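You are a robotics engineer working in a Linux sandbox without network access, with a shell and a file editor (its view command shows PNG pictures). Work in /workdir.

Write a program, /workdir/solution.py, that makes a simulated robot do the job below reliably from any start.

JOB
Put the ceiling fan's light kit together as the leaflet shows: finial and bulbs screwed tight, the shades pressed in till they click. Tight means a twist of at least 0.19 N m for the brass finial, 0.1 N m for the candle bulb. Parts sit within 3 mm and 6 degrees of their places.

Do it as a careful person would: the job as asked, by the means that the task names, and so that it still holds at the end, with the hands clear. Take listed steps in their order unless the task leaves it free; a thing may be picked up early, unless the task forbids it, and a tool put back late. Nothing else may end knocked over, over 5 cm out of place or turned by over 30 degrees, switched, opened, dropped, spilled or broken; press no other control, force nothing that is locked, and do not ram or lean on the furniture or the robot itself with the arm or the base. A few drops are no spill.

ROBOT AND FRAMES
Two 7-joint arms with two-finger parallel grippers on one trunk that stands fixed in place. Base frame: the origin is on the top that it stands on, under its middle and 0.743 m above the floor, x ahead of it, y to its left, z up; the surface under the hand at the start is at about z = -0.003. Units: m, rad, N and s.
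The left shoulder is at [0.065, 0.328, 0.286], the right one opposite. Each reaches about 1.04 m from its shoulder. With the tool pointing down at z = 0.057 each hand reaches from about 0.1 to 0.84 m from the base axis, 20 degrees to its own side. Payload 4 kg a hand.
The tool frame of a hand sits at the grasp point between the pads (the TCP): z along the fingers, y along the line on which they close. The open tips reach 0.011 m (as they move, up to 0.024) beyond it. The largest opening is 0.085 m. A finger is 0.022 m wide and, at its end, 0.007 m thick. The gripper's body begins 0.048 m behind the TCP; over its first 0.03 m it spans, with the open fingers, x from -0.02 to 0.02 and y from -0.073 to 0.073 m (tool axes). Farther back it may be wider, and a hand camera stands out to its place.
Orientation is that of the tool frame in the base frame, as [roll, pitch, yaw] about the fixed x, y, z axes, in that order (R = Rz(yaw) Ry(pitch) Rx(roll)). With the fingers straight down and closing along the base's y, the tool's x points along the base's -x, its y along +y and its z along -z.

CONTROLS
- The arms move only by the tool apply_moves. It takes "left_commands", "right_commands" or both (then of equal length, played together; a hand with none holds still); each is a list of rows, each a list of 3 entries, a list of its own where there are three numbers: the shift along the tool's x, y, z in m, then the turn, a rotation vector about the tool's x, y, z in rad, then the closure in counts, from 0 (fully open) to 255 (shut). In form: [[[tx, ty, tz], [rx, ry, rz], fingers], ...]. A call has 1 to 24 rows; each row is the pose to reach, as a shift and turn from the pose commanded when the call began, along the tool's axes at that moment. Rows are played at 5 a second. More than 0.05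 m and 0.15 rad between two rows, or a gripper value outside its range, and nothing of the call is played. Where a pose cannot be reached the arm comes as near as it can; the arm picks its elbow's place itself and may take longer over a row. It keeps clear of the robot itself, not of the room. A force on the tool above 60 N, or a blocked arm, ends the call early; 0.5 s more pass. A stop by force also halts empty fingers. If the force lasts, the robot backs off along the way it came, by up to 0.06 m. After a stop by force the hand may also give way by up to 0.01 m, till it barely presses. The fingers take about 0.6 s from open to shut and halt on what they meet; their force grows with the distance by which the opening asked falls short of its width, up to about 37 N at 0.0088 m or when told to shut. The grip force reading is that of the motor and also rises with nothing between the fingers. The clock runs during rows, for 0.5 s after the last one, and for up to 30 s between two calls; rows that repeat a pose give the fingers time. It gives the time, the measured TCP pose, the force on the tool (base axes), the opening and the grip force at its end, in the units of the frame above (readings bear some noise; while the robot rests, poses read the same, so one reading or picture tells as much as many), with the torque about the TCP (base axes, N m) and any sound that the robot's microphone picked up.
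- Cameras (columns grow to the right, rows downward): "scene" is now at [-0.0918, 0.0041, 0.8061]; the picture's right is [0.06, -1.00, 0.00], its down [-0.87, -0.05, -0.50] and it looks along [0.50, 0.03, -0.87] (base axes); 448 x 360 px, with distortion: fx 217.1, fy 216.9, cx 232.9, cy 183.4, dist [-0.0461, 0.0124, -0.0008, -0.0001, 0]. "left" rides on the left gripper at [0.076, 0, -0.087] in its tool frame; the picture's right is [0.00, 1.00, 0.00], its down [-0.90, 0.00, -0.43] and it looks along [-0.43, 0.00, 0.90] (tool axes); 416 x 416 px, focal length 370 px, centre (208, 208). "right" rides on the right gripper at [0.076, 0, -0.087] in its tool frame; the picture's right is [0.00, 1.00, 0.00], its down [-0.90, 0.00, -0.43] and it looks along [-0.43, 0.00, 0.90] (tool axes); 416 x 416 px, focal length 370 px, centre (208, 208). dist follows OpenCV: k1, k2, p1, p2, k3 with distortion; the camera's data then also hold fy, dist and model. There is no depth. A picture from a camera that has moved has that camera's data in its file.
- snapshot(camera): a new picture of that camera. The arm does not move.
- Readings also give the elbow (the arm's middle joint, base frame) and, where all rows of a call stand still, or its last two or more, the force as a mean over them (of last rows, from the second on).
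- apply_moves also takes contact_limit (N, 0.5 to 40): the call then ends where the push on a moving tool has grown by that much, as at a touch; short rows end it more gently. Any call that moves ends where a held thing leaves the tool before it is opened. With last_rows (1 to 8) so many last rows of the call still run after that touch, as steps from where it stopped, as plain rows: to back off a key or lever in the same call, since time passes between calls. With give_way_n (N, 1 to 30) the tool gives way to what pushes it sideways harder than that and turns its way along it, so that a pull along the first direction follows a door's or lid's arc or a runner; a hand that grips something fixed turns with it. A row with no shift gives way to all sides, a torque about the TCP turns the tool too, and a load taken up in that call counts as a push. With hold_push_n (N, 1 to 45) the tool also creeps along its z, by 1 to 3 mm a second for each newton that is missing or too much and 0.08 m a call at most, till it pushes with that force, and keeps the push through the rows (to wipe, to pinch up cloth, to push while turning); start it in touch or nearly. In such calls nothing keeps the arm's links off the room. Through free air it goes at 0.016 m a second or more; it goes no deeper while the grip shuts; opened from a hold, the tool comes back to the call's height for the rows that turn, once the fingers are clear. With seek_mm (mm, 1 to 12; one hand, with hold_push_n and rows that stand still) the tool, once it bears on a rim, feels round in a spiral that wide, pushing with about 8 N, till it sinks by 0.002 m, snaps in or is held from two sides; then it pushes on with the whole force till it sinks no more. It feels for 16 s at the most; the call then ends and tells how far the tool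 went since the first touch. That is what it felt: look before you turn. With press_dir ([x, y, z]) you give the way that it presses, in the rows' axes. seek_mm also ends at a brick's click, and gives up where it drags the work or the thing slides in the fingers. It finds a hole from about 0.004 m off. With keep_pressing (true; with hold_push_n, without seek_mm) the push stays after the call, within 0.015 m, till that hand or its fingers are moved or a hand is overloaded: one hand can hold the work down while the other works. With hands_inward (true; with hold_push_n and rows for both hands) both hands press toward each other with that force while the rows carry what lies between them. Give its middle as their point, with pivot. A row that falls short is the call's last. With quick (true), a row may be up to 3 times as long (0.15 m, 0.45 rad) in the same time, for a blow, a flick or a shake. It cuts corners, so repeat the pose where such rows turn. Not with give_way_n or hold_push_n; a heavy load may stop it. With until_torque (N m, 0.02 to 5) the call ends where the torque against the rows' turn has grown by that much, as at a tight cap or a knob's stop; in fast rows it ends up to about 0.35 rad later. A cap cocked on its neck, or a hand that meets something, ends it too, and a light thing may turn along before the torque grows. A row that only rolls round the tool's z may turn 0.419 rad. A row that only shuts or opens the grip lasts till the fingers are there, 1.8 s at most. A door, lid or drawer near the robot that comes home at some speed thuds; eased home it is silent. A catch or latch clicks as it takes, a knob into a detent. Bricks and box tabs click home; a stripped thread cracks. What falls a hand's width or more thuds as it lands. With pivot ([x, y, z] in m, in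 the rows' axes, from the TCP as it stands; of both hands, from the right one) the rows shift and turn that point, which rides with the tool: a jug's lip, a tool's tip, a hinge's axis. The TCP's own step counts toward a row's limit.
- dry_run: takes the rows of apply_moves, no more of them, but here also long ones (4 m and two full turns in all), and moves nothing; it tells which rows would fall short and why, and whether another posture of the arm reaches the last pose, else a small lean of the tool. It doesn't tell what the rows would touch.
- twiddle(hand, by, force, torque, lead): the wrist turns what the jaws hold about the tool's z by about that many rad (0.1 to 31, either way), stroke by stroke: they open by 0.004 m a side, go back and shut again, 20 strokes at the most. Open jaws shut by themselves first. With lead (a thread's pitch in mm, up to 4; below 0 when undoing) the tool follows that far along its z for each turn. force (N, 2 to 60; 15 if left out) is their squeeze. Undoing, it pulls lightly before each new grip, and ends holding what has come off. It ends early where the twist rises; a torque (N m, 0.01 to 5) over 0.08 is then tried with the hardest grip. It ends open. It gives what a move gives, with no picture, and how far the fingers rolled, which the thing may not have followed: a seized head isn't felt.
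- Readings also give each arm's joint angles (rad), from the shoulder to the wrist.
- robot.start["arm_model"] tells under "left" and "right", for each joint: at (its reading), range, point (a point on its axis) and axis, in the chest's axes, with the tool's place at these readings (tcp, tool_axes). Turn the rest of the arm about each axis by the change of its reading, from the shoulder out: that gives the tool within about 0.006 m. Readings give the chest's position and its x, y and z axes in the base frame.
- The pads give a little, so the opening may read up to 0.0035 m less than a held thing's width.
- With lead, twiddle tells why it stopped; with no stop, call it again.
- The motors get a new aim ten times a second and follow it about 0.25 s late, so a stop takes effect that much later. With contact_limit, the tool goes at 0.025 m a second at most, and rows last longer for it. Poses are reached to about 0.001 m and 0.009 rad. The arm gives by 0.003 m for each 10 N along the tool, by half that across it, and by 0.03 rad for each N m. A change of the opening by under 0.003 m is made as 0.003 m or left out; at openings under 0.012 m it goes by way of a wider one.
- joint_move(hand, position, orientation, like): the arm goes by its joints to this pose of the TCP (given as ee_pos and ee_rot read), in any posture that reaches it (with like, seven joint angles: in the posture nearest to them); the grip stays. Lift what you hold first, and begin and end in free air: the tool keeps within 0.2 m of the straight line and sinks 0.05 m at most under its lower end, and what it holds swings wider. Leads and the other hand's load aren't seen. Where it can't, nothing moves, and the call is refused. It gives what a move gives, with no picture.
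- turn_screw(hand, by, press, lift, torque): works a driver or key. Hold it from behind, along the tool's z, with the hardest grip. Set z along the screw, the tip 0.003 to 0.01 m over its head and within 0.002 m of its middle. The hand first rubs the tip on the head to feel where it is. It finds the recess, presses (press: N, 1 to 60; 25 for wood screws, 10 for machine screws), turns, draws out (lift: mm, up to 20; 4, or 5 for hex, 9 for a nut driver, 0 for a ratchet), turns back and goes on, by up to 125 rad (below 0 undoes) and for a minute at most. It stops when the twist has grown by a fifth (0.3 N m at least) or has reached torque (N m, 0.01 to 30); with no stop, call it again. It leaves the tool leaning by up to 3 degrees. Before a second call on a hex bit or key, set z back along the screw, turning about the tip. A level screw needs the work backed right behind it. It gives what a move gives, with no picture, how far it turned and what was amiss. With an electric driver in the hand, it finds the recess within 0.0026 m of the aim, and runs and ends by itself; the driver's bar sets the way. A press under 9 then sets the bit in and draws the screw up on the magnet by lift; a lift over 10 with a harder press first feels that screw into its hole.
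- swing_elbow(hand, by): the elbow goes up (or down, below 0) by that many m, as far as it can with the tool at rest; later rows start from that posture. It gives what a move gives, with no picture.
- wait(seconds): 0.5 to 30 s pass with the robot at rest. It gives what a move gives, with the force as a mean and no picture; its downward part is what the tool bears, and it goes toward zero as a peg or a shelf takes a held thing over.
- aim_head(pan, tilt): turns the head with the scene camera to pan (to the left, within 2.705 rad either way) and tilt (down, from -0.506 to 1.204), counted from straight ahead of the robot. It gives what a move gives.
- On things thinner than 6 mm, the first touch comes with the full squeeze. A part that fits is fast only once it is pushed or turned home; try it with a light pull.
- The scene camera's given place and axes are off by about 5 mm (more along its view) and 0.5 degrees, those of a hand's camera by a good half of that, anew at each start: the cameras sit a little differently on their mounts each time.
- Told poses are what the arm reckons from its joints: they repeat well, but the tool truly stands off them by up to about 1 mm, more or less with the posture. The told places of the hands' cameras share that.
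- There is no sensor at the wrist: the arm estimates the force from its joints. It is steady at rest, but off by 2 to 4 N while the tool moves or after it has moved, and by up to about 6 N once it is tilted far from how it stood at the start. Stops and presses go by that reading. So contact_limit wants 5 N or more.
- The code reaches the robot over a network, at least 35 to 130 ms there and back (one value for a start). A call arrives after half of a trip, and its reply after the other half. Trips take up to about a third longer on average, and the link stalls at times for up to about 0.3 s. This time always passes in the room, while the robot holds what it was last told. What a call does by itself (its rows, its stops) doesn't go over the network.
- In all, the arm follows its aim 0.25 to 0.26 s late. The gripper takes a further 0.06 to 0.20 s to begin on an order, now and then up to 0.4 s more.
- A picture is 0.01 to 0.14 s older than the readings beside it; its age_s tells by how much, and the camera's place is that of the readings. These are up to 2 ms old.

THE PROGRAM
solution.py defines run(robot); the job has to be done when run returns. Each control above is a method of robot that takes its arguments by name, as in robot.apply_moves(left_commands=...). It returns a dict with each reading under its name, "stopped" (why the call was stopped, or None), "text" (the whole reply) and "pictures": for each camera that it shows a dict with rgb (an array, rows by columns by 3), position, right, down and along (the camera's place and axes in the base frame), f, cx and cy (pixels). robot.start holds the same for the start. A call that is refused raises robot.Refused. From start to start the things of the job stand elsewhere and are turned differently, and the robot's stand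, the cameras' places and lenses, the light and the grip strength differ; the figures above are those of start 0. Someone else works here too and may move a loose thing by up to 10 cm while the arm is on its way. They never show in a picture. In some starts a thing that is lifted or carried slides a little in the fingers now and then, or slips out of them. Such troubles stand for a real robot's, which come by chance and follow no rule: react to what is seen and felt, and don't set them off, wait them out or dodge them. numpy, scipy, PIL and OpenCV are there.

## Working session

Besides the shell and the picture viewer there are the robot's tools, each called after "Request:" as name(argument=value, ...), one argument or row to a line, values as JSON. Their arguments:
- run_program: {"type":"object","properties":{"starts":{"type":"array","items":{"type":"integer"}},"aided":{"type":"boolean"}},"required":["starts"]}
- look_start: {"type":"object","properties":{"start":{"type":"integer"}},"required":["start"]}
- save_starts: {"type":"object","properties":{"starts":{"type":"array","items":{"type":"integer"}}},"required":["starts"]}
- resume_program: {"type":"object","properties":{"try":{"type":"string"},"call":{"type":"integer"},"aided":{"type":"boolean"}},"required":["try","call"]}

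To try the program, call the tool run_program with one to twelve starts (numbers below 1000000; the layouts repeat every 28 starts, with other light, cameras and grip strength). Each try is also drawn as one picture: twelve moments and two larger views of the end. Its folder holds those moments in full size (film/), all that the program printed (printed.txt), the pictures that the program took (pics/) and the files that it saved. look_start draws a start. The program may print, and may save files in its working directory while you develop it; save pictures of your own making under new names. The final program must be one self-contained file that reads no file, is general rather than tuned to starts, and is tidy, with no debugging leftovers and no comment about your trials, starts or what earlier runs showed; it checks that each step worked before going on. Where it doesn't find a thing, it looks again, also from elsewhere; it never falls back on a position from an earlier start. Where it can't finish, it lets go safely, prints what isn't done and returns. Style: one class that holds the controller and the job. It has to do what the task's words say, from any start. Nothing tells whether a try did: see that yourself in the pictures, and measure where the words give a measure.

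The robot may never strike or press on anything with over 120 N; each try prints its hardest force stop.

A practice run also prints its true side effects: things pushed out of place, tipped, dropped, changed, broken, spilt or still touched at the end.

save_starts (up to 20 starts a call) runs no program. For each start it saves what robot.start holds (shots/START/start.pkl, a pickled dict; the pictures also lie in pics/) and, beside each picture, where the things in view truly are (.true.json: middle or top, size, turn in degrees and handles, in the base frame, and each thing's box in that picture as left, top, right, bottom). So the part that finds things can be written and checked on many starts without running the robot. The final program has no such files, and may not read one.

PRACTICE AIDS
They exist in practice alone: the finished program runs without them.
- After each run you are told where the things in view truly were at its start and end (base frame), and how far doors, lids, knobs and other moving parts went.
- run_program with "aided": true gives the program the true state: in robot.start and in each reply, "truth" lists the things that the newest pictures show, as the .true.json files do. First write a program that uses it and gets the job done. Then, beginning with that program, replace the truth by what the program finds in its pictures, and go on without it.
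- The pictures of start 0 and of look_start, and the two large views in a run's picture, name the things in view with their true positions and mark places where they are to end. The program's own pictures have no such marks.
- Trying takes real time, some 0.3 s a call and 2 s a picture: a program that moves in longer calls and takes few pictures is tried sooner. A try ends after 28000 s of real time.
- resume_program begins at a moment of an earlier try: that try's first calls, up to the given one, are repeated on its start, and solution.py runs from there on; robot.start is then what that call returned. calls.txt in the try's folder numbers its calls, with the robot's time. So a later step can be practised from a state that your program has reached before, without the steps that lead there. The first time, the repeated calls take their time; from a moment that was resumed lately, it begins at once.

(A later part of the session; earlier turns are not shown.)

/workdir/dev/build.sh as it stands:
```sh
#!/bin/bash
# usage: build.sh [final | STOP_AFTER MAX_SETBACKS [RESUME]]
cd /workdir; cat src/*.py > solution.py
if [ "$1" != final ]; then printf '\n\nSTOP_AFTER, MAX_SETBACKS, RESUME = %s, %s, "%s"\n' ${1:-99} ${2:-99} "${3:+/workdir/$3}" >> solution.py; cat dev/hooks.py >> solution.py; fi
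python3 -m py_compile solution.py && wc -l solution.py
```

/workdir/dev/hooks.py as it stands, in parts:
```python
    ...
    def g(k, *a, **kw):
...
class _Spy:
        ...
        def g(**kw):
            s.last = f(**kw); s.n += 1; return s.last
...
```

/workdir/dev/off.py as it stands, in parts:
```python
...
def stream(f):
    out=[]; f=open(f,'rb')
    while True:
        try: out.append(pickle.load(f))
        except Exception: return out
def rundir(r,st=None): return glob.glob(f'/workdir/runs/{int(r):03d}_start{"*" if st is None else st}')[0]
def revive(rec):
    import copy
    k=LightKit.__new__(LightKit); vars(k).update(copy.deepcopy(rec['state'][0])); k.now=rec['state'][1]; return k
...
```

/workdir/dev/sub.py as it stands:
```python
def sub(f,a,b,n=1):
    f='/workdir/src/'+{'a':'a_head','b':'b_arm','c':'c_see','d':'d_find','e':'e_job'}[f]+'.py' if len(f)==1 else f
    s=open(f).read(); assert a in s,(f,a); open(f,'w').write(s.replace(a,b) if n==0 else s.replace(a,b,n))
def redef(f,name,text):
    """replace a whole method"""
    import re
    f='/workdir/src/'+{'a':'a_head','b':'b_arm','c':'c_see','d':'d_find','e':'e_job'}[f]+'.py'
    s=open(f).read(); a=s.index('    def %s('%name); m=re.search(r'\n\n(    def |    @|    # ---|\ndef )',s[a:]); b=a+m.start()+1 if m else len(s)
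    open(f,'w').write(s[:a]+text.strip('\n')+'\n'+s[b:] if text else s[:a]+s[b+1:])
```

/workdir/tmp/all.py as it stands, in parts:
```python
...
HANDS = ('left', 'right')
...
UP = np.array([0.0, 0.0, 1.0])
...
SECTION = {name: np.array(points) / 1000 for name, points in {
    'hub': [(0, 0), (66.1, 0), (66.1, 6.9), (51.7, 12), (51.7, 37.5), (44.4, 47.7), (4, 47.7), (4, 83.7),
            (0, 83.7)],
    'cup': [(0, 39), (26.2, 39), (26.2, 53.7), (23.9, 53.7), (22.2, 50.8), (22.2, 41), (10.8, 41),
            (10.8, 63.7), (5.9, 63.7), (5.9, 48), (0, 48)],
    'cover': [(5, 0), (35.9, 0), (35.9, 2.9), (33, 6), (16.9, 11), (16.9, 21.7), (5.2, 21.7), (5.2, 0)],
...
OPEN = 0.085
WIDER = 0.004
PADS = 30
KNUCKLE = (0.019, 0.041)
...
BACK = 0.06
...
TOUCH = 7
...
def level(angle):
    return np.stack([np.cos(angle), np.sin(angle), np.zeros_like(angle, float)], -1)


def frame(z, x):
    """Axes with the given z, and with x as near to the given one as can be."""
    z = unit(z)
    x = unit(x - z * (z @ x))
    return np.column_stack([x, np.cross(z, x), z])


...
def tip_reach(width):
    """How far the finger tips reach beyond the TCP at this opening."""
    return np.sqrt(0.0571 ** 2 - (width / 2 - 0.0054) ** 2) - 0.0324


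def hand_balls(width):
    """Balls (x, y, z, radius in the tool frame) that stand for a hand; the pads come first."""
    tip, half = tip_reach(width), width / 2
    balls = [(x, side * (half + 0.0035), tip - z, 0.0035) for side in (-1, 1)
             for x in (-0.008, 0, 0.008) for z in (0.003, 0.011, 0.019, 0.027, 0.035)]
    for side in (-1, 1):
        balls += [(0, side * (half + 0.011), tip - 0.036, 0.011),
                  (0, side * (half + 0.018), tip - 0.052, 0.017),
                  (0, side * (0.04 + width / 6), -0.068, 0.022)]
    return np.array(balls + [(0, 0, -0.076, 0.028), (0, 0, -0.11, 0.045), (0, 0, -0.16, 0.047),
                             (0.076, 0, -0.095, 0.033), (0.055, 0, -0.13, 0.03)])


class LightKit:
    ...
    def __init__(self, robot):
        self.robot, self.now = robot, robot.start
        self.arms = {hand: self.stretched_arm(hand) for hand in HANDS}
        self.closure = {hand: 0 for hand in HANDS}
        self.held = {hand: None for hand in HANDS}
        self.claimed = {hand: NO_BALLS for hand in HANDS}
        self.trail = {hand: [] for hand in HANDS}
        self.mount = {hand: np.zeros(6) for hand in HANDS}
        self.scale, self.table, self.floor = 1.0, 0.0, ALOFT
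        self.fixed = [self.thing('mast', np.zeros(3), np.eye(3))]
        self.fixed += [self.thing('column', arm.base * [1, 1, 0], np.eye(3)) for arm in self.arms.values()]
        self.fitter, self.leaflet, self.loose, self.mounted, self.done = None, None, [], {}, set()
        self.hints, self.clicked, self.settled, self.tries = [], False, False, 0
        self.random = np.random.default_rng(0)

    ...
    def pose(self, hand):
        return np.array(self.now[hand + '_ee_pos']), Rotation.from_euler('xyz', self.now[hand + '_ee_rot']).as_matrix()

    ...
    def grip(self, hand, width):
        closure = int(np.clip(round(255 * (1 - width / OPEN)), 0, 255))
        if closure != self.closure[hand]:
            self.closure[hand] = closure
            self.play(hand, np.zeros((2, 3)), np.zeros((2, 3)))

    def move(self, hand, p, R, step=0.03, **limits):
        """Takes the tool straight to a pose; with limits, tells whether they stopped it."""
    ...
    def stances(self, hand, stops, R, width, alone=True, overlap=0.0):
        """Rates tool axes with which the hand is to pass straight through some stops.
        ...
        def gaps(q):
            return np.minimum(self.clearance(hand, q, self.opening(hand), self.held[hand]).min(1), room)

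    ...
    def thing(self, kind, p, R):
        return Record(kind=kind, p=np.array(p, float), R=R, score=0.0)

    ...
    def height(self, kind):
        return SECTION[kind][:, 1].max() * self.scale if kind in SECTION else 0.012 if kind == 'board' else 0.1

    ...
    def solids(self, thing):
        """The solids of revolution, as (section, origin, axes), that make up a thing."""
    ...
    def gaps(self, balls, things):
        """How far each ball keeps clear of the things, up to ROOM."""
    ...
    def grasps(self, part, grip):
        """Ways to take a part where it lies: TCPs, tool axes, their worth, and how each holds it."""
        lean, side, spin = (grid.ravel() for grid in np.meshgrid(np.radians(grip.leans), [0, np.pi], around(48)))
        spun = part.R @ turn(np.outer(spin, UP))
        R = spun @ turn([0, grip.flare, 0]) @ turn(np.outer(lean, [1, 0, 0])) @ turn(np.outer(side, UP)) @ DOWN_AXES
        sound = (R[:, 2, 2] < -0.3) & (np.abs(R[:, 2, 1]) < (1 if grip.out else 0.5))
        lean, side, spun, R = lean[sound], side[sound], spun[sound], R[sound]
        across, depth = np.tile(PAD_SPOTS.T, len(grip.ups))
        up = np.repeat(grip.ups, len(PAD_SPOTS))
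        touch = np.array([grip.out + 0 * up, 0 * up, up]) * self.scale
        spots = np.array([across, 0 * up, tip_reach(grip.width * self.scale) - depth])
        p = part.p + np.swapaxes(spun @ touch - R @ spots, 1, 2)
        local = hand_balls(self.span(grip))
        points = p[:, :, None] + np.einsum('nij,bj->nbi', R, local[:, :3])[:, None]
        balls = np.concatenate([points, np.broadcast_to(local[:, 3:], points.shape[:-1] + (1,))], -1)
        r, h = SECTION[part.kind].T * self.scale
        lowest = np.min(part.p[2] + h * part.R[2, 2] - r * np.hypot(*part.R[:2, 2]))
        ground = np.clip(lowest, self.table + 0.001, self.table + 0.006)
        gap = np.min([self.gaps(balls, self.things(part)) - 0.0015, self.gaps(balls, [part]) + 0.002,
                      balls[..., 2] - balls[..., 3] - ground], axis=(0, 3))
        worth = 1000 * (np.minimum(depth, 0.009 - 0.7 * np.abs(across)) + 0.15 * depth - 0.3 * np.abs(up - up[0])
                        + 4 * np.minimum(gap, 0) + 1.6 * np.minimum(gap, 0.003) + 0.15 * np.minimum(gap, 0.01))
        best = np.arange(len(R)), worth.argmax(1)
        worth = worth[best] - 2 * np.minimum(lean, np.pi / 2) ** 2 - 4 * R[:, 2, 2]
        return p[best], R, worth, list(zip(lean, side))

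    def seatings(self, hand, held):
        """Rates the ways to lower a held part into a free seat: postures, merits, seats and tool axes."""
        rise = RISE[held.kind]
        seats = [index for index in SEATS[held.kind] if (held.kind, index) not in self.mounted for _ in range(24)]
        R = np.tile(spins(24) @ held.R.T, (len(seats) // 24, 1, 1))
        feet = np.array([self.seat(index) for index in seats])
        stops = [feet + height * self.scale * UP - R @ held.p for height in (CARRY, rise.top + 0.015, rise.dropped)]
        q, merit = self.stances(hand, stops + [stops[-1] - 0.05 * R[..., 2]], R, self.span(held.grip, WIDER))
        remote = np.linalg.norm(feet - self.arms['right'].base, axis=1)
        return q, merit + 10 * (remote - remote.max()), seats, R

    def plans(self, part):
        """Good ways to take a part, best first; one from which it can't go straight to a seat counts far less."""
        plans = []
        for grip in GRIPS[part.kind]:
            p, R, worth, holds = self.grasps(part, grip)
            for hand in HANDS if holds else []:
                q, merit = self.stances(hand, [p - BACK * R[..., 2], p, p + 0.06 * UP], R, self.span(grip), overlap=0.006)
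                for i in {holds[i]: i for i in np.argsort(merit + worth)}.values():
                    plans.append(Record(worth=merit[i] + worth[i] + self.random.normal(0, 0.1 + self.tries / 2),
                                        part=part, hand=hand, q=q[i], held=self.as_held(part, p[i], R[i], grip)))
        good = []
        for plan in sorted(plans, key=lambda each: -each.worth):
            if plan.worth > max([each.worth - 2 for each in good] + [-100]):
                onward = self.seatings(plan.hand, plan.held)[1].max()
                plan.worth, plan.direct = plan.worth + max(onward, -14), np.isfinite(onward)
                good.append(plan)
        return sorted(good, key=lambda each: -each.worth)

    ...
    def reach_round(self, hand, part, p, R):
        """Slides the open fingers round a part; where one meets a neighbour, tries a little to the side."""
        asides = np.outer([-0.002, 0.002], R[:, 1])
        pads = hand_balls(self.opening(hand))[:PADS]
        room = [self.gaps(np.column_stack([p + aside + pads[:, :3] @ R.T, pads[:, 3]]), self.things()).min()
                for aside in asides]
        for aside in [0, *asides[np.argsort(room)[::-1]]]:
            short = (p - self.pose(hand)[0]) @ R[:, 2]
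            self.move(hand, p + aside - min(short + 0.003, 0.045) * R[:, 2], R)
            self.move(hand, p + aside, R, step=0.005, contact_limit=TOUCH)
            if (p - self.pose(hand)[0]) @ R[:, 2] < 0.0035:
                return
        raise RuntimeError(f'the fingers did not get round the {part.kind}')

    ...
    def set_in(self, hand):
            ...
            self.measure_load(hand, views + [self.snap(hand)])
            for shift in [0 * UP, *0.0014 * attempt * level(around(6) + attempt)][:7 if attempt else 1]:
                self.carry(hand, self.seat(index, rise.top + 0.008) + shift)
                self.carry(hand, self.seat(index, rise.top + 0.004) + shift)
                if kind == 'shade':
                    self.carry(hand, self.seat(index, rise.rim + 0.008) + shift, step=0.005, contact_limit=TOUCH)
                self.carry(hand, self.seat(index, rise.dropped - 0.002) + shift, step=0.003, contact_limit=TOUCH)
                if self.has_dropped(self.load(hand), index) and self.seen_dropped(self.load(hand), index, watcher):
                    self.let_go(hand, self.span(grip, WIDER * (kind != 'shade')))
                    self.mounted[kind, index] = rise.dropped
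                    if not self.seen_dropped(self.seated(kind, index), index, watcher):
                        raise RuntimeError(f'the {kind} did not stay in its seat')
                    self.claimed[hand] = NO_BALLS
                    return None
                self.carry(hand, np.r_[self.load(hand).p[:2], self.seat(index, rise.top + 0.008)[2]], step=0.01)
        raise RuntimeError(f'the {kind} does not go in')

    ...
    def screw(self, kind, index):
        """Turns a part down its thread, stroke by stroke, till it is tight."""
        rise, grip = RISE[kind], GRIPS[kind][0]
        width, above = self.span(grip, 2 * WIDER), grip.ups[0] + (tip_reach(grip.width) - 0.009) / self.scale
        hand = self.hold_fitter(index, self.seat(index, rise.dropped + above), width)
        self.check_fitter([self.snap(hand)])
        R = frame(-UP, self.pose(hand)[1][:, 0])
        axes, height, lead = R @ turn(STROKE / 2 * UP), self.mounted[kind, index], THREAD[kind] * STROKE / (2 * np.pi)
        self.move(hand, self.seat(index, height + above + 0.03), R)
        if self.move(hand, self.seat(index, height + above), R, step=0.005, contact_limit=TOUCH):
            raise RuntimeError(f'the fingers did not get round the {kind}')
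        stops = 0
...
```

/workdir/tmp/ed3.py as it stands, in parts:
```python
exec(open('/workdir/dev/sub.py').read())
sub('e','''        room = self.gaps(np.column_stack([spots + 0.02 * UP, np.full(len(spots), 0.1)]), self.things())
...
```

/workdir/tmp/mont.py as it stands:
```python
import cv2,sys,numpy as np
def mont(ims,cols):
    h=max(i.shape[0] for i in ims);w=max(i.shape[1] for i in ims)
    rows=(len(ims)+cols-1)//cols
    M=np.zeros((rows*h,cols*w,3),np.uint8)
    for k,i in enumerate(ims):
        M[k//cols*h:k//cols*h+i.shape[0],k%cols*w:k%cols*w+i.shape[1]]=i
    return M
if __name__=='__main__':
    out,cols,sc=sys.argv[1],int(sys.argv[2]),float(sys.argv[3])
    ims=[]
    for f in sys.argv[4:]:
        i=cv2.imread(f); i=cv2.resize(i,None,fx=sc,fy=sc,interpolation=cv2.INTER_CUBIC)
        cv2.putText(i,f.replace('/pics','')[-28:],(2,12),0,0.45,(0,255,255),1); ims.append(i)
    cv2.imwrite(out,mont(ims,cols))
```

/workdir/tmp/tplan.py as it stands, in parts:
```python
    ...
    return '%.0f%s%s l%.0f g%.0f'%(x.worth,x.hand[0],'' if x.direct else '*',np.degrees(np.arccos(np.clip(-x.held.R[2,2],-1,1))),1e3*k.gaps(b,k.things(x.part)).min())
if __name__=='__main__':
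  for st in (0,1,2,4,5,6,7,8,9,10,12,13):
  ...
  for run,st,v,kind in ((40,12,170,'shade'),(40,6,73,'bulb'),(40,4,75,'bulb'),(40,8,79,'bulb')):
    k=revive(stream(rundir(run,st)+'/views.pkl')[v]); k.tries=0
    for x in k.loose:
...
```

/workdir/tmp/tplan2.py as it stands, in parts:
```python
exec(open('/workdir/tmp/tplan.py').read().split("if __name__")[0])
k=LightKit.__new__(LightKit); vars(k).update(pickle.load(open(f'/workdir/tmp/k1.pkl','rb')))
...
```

View /workdir/tmp/v.png

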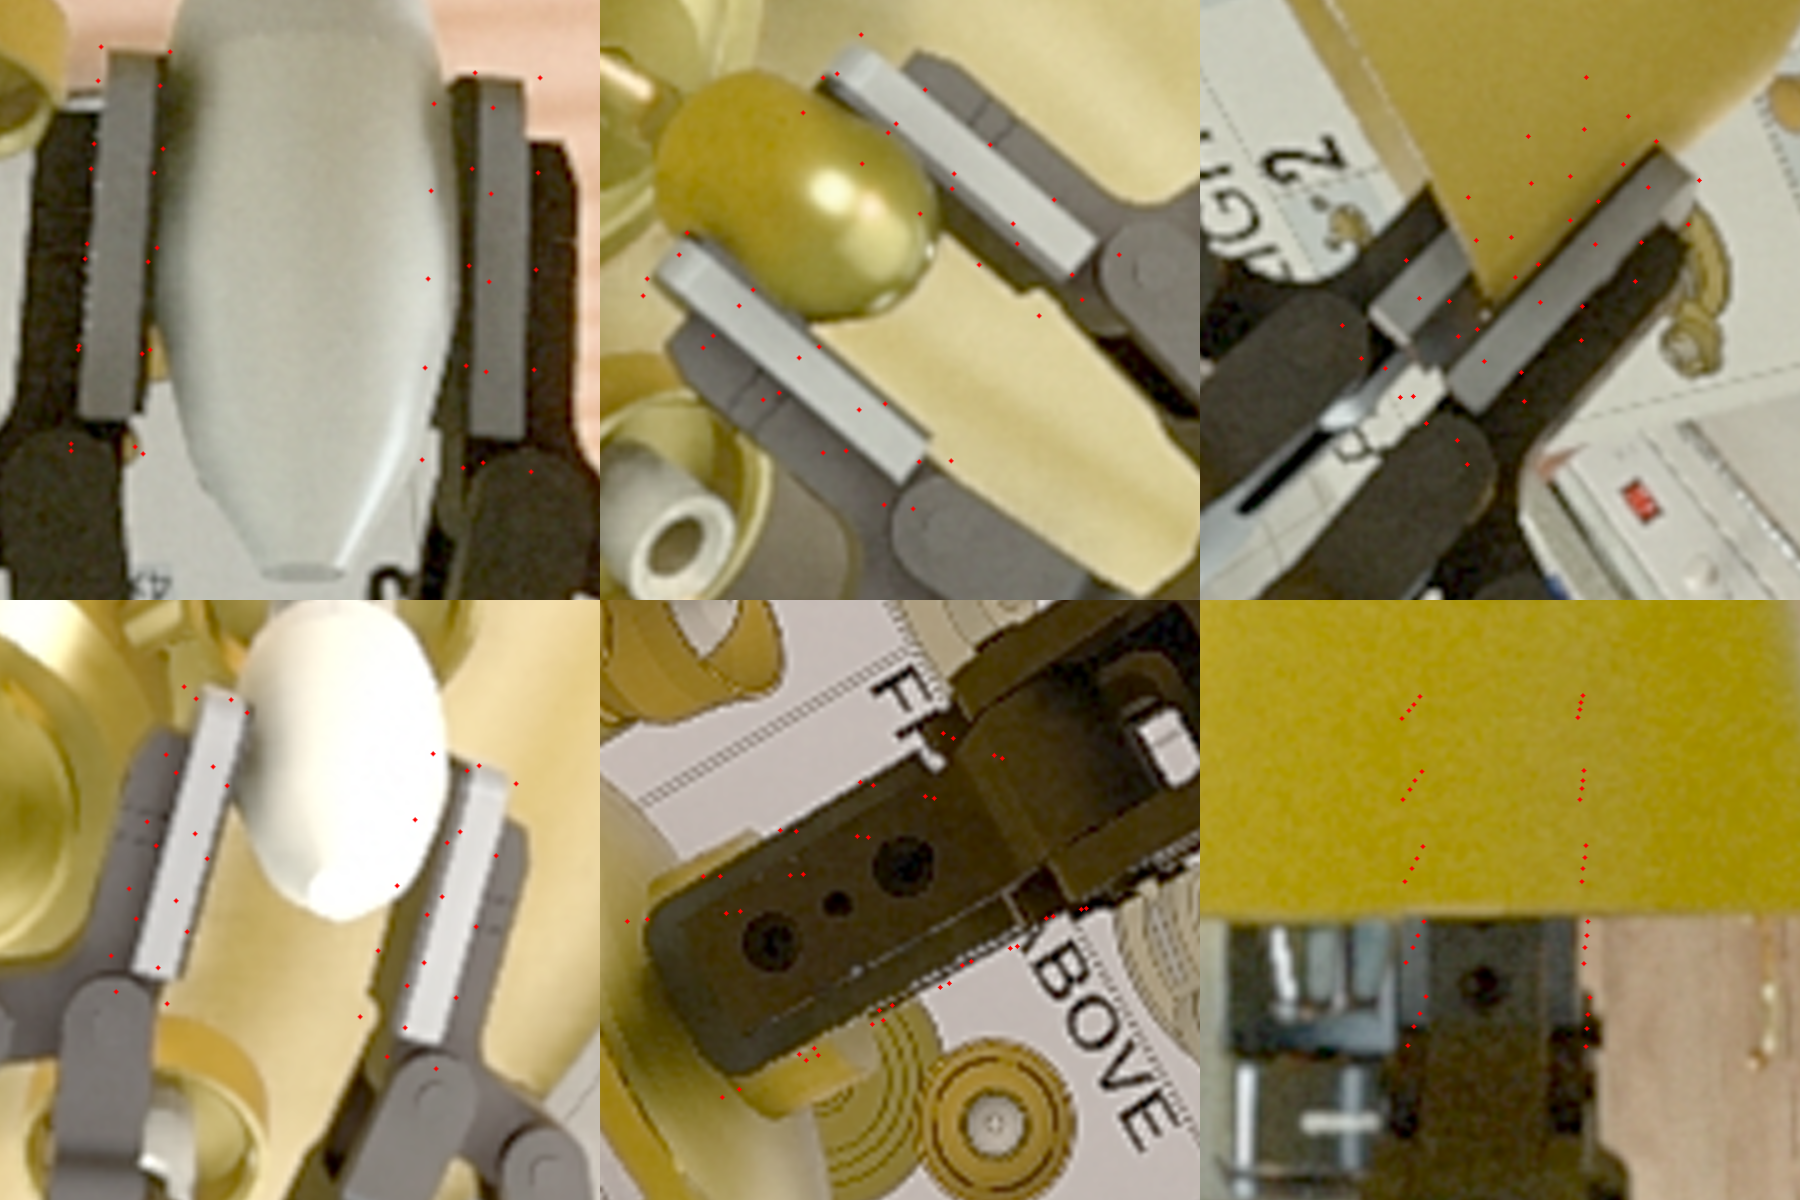

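```bash
cd /workdir && cat > tmp/e.py <<'E'
exec(open('/workdir/dev/sub.py').read())
sub('a','''    for side in (-1, 1):
        balls += [(0, side * (half + 0.011)''','''    balls += [(x, side * (half + 0.01), tip - z, 0.0035) for side in (-1, 1)
              for x in (-0.005, 0, 0.005) for z in (0.009, 0.016, 0.023)]
    for side in (-1, 1):
        balls += [(0, side * (half + 0.011)''')
sub('a','PADS = 30','PADS = 48')
sub('a','WIDER = 0.004\n','')
redef('e','span','''
    def span(self, grip, slack=0.011):
        """The opening with which the fingers pass a part."""
        return min(grip.width * self.scale + slack, OPEN)
''')
sub('e','self.span(grip))','self.span(grip, grip.slack))',0)
sub('e','''                q, merit = self.stances(hand, [p - BACK * R[..., 2], p, p + 0.06 * UP], R, self.span(grip), overlap=0.006)
''','''                stops = [p - BACK * R[..., 2], p, p + BACK * UP]
                q, merit = self.stances(hand, stops, R, self.span(grip, grip.slack), overlap=0.006)
''')
sub('e',"[stops[-1] - 0.05 * R[..., 2]], R, self.span(held.grip, WIDER))","[stops[-1] - 0.05 * R[..., 2]], R, self.span(held.grip), overlap=0.004)")
sub('e','self.span(held.grip, WIDER)','self.span(held.grip)',0)
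sub('e',"self.span(grip, WIDER * (kind != 'shade'))",'self.span(grip)')
sub('e',"self.span(grip, 2 * WIDER)",'self.span(grip, 0.0135)')
sub('e','''        worth = worth[best] - 2 * np.minimum(lean, np.pi / 2) ** 2 - 4 * R[:, 2, 2]
''','''        worth = worth[best] - 2 * np.minimum(lean, np.pi / 2) ** 2 - 4 * R[:, 2, 2]
        for place, way in self.foiled:
            worth -= 10 * np.exp(-20 * np.sum((R[..., 2] - way) ** 2, 1)) * (np.linalg.norm(part.p - place) < 0.03)
''')
sub('e','''            short = (p - self.pose(hand)[0]) @ R[:, 2]
            self.move(hand, p + aside - min(short + 0.003, 0.045) * R[:, 2], R)
            self.move(hand, p + aside, R, step=0.005, contact_limit=TOUCH)
            if (p - self.pose(hand)[0]) @ R[:, 2] < 0.0035:
                return
''','''            self.move(hand, p + aside - 0.045 * R[:, 2], R)
            self.move(hand, p + aside, R, step=0.005, contact_limit=TOUCH)
            if (p - self.pose(hand)[0]) @ R[:, 2] < 0.0035:
                return
        self.foiled.append((part.p, R[:, 2]))
''')
sub('b','''        self.hints, self.clicked, self.settled, self.tries = [], False, False, 0
''','''        self.hints, self.foiled, self.clicked, self.settled, self.tries = [], [], False, False, 0
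''')
sub('e',"self.random.normal(0, 0.1 + self.tries / 2)","self.random.normal(0, 0.1 + self.tries / 4)")
E
python tmp/e.py; grep -n "WIDER\|span(" src/*.py; head -c 1500 tmp/tplan.py
cat > tmp/tplan3.py <<'E'
exec(open('/workdir/tmp/tplan.py').read().split("if __name__")[0])
S=stream(rundir(44,6)+'/views.pkl'); k=revive(S[91]); k.foiled=[]; k.tries=0
b=[t for t in k.loose if t.kind=='bulb'][0]; board=[t for t in k.loose if t.kind=='board'][0]
def show(x):
    P=k.plans(x); o=[]
    for p in P[:1]:
        R=x.R@p.held.R.T; tcp=x.p-R@p.held.p; w=k.span(p.held.grip,p.held.grip.slack); hb=hand_balls(w); B=np.column_stack([tcp+hb[:,:3]@R.T,hb[:,3]])
        c=p.held.p+np.outer([.04,.048,.056],p.held.R[:,2])*k.scale
        o.append('%.1f %s direct=%d lean %.0f roll %.0f gap %.1f low %.1f depth %s across %s'%(p.worth,p.hand,p.direct,np.degrees(np.arccos(-p.held.R[2,2])),np.degrees(np.arcsin(R[2,1])),k.gaps(B,[board]).min()*1e3,((B[:,2]-B[:,3]).min()-k.table-.006)*1e3,np.round((tip_reach(.032)-c[:,2])*1e3),np.round(c[:,0]*1e3)))
    return ' | '.join(o) or 'NONE'
print(show(b))
k.loose=[board]; rng=np.random.default_rng(1); n=0
hol=[k.thing('holder',pp,RR) for _,pp,RR in k.solids(board)]
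while n<30:
    R=frame(level(rng.uniform(0,7))+0.05*UP,UP); m=board.p+board.R@np.r_[rng.uniform(-.06,.06),rng.uniform(-.08,.04),0]; m[2]=k.table+0.006+0.0157
    x=k.thing('bulb',m-R[:,2]*k.height('bulb')/2,R)
    hs=np.linspace(0.003,0.08,14); rs=np.interp(hs,SECTION['bulb'][1:-1,1],SECTION['bulb'][1:-1,0])*k.scale
    B=np.column_stack([x.p+np.outer(hs*k.scale,R[:,2]),rs]); g=sorted(k.gaps(B,[h]).min() for h in hol)
    if not(0<g[0]<0.001 and g[1]<0.016): continue
    n+=1; print(np.round(np.array(g[:2])*1e3),show(x),flush=True)
E
python tmp/tplan3.py
```

```text
src/e_job.py:4:    def span(self, grip, slack=0.011):
src/e_job.py:20:        local = hand_balls(self.span(grip, grip.slack))
src/e_job.py:43:        q, merit = self.stances(hand, stops + [stops[-1] - 0.05 * R[..., 2]], R, self.span(held.grip), overlap=0.004)
src/e_job.py:54:                q, merit = self.stances(hand, stops, R, self.span(grip, grip.slack), overlap=0.006)
src/e_job.py:92:        self.grip(hand, self.span(grip, grip.slack))
src/e_job.py:151:        q, merit = self.stances(hand, [p + 0.06 * UP, p], R, self.span(held.grip))
src/e_job.py:161:        self.let_go(hand, self.span(held.grip))
src/e_job.py:224:                    self.let_go(hand, self.span(grip))
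src/e_job.py:323:        width, above = self.span(grip, 0.0135), grip.ups[0] + (tip_reach(grip.width) - 0.009) / self.scale
exec(open('/workdir/dev/off.py').read())
def desc(k,x):
    R=x.part.R@x.held.R.T; p=x.part.p-R@x.held.p
    b=hand_balls(k.span(x.held.grip)); b[:,:3]=b[:,:3]@R.T+p
    return '%.0f%s%s l%.0f g%.0f'%(x.worth,x.hand[0],'' if x.direct else '*',np.degrees(np.arccos(np.clip(-x.held.R[2,2],-1,1))),1e3*k.gaps(b,k.things(x.part)).min())
if __name__=='__main__':
  for st in (0,1,2,4,5,6,7,8,9,10,12,13):
    k=LightKit.__new__(LightKit); vars(k).update(pickle.load(open(f'/workdir/tmp/k{st}.pkl','rb'))); out=[]; t=time.time()
    for x in k.loose:
        if x.kind=='board': continue
        P=k.plans(x); out.append(x.kind[:2]+' '+(desc(k,P[0])+' n%d'%len(P) if P else 'NONE'))
    k.fetch=lambda b: out.append('SECURE %s'%np.round(k.middle(b)[:2],3)); k.secure_bulb()
    print(st,'%.0fs'%(time.time()-t),*out,sep=' | ')
  for run,st,v,kind in ((40,12,170,'shade'),(40,6,73,'bulb'),(40,4,75,'bulb'),(40,8,79,'bulb')):
    k=revive(stream(rundir(run,st)+'/views.pkl')[v]); k.tries=0
    for x in k.loose:
        if x.kind==kind:
            P=k.plans(x); print(st,k.middle(x),x.R[:,2],[desc(k,p) for p in P[:5]])
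-4.8 right direct=1 lean 65 roll -0 gap 1.0 low 10.1 depth [-2.  2.  5.] across [ 8.  1. -6.]
[ 1. 11.] -3.8 left direct=1 lean 65 roll -30 gap 0.8 low -0.2 depth [2. 5. 8.] across [-1.  6. 13.]
[1. 6.] 11.1 left direct=1 lean 45 roll -7 gap 4.5 low 3.4 depth [-3.  2.  8.] across [-8. -3.  3.]
[ 0. 14.] 3.7 right direct=1 lean 55 roll 0 gap 1.8 low 9.7 depth [ 5.  9. 14.] across [ 6. 12. 19.]
[ 0. 14.] 15.6 right direct=1 lean 55 roll -0 gap 5.5 low 4.4 depth [ 3.  8. 12.] across [ 6.  0. -6.]
[0. 3.] 8.4 right direct=1 lean 45 roll 22 gap 3.0 low 1.9 depth [-1.  5. 10.] across [ -0.  -6. -12.]
[1. 2.] -6.7 right direct=0 lean 90 roll 22 gap 3.8 low 2.7 depth [5. 5. 5.] across [14.  6. -2.]
[1. 7.] 7.8 left direct=1 lean 45 roll -22 gap 3.0 low 1.9 depth [-1.  5. 10.] across [ -0.  -6. -12.]
[ 0. 16.] -6.8 right direct=0 lean 105 roll -22 gap 3.4 low 2.3 depth [7. 5. 3.] across [14.  6. -2.]
[ 0. 12.] 7.9 left direct=1 lean 35 roll -22 gap 2.9 low 1.9 depth [-1.  5. 11.] across [ -2.  -6. -10.]
[ 1. 14.] 9.4 left direct=1 lean 20 roll -0 gap 4.6 low 6.5 depth [-7.  1.  8.] across [ 2. -0. -3.]
[ 1. 12.] 2.3 right direct=1 lean 45 roll -15 gap 1.2 low 4.9 depth [-6. -1.  5.] across [ 5. -0. -6.]
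[ 1. 14.] 8.2 left direct=1 lean 35 roll 7 gap 5.0 low 5.5 depth [-6.  0.  6.] across [ 4. -0. -4.]
[1. 5.] 3.8 right direct=1 lean 65 roll -7 gap 2.5 low 5.7 depth [-2.  2.  5.] across [-14.  -7.  -0.]
[1. 2.] 8.4 left direct=1 lean 45 roll 7 gap 3.4 low 5.5 depth [-5.  1.  6.] across [-7. -1.  4.]
[ 0. 11.] -2.9 left direct=1 lean 75 roll 22 gap 1.3 low 0.5 depth [1. 3. 5.] across [-21. -14.  -6.]
[ 1. 12.] 10.8 left direct=1 lean 55 roll 7 gap 4.7 low 3.6 depth [-1.  3.  8.] across [-10.  -3.   3.]
[1. 6.] 14.5 right direct=1 lean 55 roll -0 gap 5.5 low 4.4 depth [ 3.  8. 12.] across [ 6.  0. -6.]
[ 1. 14.] 8.9 left direct=1 lean 20 roll 7 gap 5.1 low 5.3 depth [-1.  6. 14.] across [-2. -4. -7.]
[ 1. 12.] 6.0 right direct=1 lean 65 roll 7 gap 4.3 low 3.2 depth [ 8. 11. 15.] across [ 3. 10. 17.]
[1. 4.] 8.1 left direct=1 lean 45 roll 22 gap 3.0 low 1.9 depth [-1.  5. 10.] across [ 0.  6. 12.]
[0. 6.] 15.0 right direct=1 lean 55 roll -0 gap 4.7 low 4.4 depth [ 3.  8. 12.] across [ 6.  0. -6.]
[0. 1.] 7.9 left direct=1 lean 45 roll 22 gap 3.0 low 1.9 depth [-1.  5. 10.] across [ 0.  6. 12.]
[ 0. 12.] 13.4 left direct=1 lean 55 roll 0 gap 5.5 low 4.4 depth [ 3.  8. 12.] across [-6. -0.  6.]
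[1. 6.] -5.8 right direct=0 lean 105 roll 15 gap 4.0 low 4.9 depth [7. 5. 3.] across [-14.  -6.   2.]
[ 0. 16.] 11.0 left direct=1 lean 35 roll -0 gap 4.9 low 3.8 depth [-5.  2.  8.] across [ 9.  4. -0.]
[ 0. 12.] 1.3 left direct=1 lean 45 roll 0 gap 1.2 low 10.4 depth [-6. -1.  5.] across [-5.  0.  6.]
[ 1. 13.] -4.7 left direct=1 lean 20 roll -15 gap 0.4 low 4.9 depth [-10.  -2.   5.] across [-1. -3. -6.]
[1. 5.] -5.6 right direct=0 lean 105 roll -15 gap 4.3 low 4.9 depth [7. 5. 3.] across [14.  6. -2.]
[ 1. 10.] -8.3 right direct=0 lean 120 roll -22 gap 3.1 low 2.0 depth [9. 5. 1.] across [13.  6. -1.]
[ 1. 13.] 2.1 right direct=1 lean 65 roll -7 gap 2.4 low 3.4 depth [-2.  2.  5.] across [-20. -13.  -6.]Traceback (most recent call last):
  File "/workdir/tmp/e.py", line 39, in <module>
    sub('b','''        self.hints, self.clicked, self.settled, self.tries = [], False, False, 0
    ~~~^^^^^^^^^^^^^^^^^^^^^^^^^^^^^^^^^^^^^^^^^^^^^^^^^^^^^^^^^^^^^^^^^^^^^^^^^^^^^^^^^^^^^^^^
    ''','''        self.hints, self.foiled, self.clicked, self.settled, self.tries = [], [], False, False, 0
    ^^^^^^^^^^^^^^^^^^^^^^^^^^^^^^^^^^^^^^^^^^^^^^^^^^^^^^^^^^^^^^^^^^^^^^^^^^^^^^^^^^^^^^^^^^^^^^^^^^^^^^^^
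    ''')
    ^^^^
  File "<string>", line 3, in sub
AssertionError: ('/workdir/src/b_arm.py', '        self.hints, self.clicked, self.settled, self.tries = [], False, False, 0\n')
```

```bash
cd /workdir && cat > tmp/e.py <<'E'
exec(open('/workdir/dev/sub.py').read())
sub('a','''        self.hints, self.clicked, self.settled, self.tries = [], False, False, 0
''','''        self.hints, self.foiled, self.clicked, self.settled, self.tries = [], [], False, False, 0
''')
sub('e',"self.random.normal(0, 0.1 + self.tries / 2)","self.random.normal(0, 0.1 + self.tries / 4)")
sub('e','''        q, merit = self.stances(hand, stops + [stops[-1] - 0.05 * R[..., 2]], R, self.span(held.grip), overlap=0.004)
''','''        stops.append(stops[-1] - 0.05 * R[..., 2])
        q, merit = self.stances(hand, stops, R, self.span(held.grip), overlap=0.004)
''')
E
python tmp/e.py; sed -i 's/out=\[\]; t=time.time()/out=[]; t=time.time(); k.foiled=[]/; s/k.tries=0$/k.tries=0; k.foiled=[]/; s/k.span(x.held.grip)/k.span(x.held.grip,x.held.grip.slack)/' tmp/tplan.py; timeout 500 python tmp/tplan.py 2>&1 | cut -c1-260 | head -12
cat > tmp/tseat.py <<'E'
exec(open('/workdir/dev/off.py').read())
for st in (28,1):
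  S=stream(rundir(44,st)+'/views.pkl'); seen=set()
  for r in S:
    k=revive(r); k.foiled=[]
    for h in HANDS:
        if k.held[h] and (k.held[h].kind,len(k.mounted)) not in seen:
            seen.add((k.held[h].kind,len(k.mounted))); m=k.seatings(h,k.held[h])[1]; print(st,k.held[h].kind,np.isfinite(m).sum(),'%.1f'%m.max(),end=' | ')
    for kind,index in k.mounted.keys()-k.done:
        if (kind,index,1) in seen or kind=='cover': continue
        seen.add((kind,index,1))
        def stop(hand,q,merit): print('next',np.isfinite(merit).sum(),'%.1f'%merit.max()); raise StopIteration
        k.travel=stop; k.park=k.grip=lambda *a:None
        try: (k.press if kind=='shade' else k.screw)(kind,index)
        except StopIteration: pass
E
python tmp/tseat.py
```

```text
0 | 4s | co 17r l0 g9 n4 | bu 1l l90 g3 n8 | bu 19r l0 g7 n11 | bu 6r l75 g4 n6 | bu 17l l55 g14 n17
1 | 4s | co 17r l0 g11 n4 | bu 19r l20 g20 n11 | bu 16l l65 g5 n14 | bu 13l l65 g5 n9 | bu 12r l75 g6 n4 | fi -8r* l135 g5 n5 | SECURE [0.149 0.101]
2 | 2s | co 16r l0 g10 n8 | bu 14r l65 g5 n16 | bu 15l l45 g5 n12 | bu 14l l45 g6 n12 | bu 11r l75 g6 n10 | SECURE [0.189 0.158]
4 | 3s | co 17r l0 g10 n4 | bu 14l l65 g7 n11 | bu 13l l65 g5 n13 | bu 8r l65 g5 n14 | bu 14r l65 g21 n5 | fi 9l l55 g5 n11 | SECURE [0.161 0.071]
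5 | 3s | co 17r l0 g9 n4 | bu -0r* l120 g6 n14 | bu 15r l65 g6 n12 | bu 15r l55 g6 n20 | bu 9r l55 g3 n15 | fi 8l l55 g5 n5 | SECURE [0.25  0.084]
6 | 3s | co 17r l0 g10 n4 | bu 13r l75 g4 n14 | bu 14l l65 g10 n11 | bu 3l l75 g2 n11 | bu -8r l55 g-1 n13 | fi 1r l90 g3 n8 | SECURE [0.218 0.102]
7 | 3s | co 16r l0 g10 n9 | bu 15r l45 g4 n11 | bu 10r l65 g4 n18 | bu 11l l55 g4 n19 | bu 4l l45 g1 n10 | fi 5r l75 g3 n9
8 | 4s | co 17r l0 g10 n4 | bu 19r l0 g20 n14 | bu 11l l55 g5 n14 | bu 17r l55 g6 n14 | bu 3r l75 g4 n20 | fi 16r l0 g4 n4 | SECURE [0.171 0.225]
9 | 3s | co 17r l0 g6 n4 | bu 19r l20 g19 n14 | bu 3r l90 g18 n10 | bu -2r* l105 g21 n11 | bu 15l l55 g4 n10 | fi -5r* l90 g4 n6
10 | 3s | co 14r l15 g5 n9 | bu 18l l20 g8 n15 | bu 16l l55 g23 n11 | bu 8r l75 g4 n6 | bu 13r l65 g4 n7 | fi 11r l55 g4 n7
12 | 3s | co 15r l15 g10 n8 | bu 15r l55 g6 n18 | bu 8r l90 g6 n12 | bu 9l l45 g4 n9 | bu 14r l55 g4 n17 | fi 10l l45 g5 n7
13 | 4s | co 17r l0 g11 n4 | bu 19r l20 g20 n14 | bu 7r l75 g2 n10 | bu 7r l55 g3 n2 | bu 6l l90 g4 n12 | fi 15r l20 g4 n3
28 cover 23 -0.0 | 28 finial 13 -0.0 | next 17 -1.4
28 bulb 90 -0.0 | next 21 -1.4
28 bulb 14 -0.0 | next 45 -0.9
28 bulb 4 -0.5 | next 14 -0.6
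28 bulb 23 -0.0 | next 49 -0.7
28 shade 93 -0.0 | next 23 2.7
28 shade 69 -0.0 | next 22 2.5
28 shade 41 -0.0 | next 22 2.7
28 shade 24 -0.1 | next 22 2.8
1 cover 22 -0.0 | 1 finial 3 -2.0 | next 31 -0.8
1 bulb 63 -0.0 | next 30 -0.6
1 bulb 13 -0.0 | next 40 -0.7
1 bulb 24 -0.2 | next 38 -0.4
1 bulb 1 -1.9 | next 47 -0.3
1 shade 89 -0.0 | next 22 2.8
1 shade 72 -0.0 | next 23 2.7
1 shade 48 -0.0 | next 22 2.7
1 shade 20 -0.0 | next 22 2.6
```

```bash
cd /workdir && dev/build.sh 99 14 && cat src/*.py > bak/v045.py
```

```text
1424 solution.py
```

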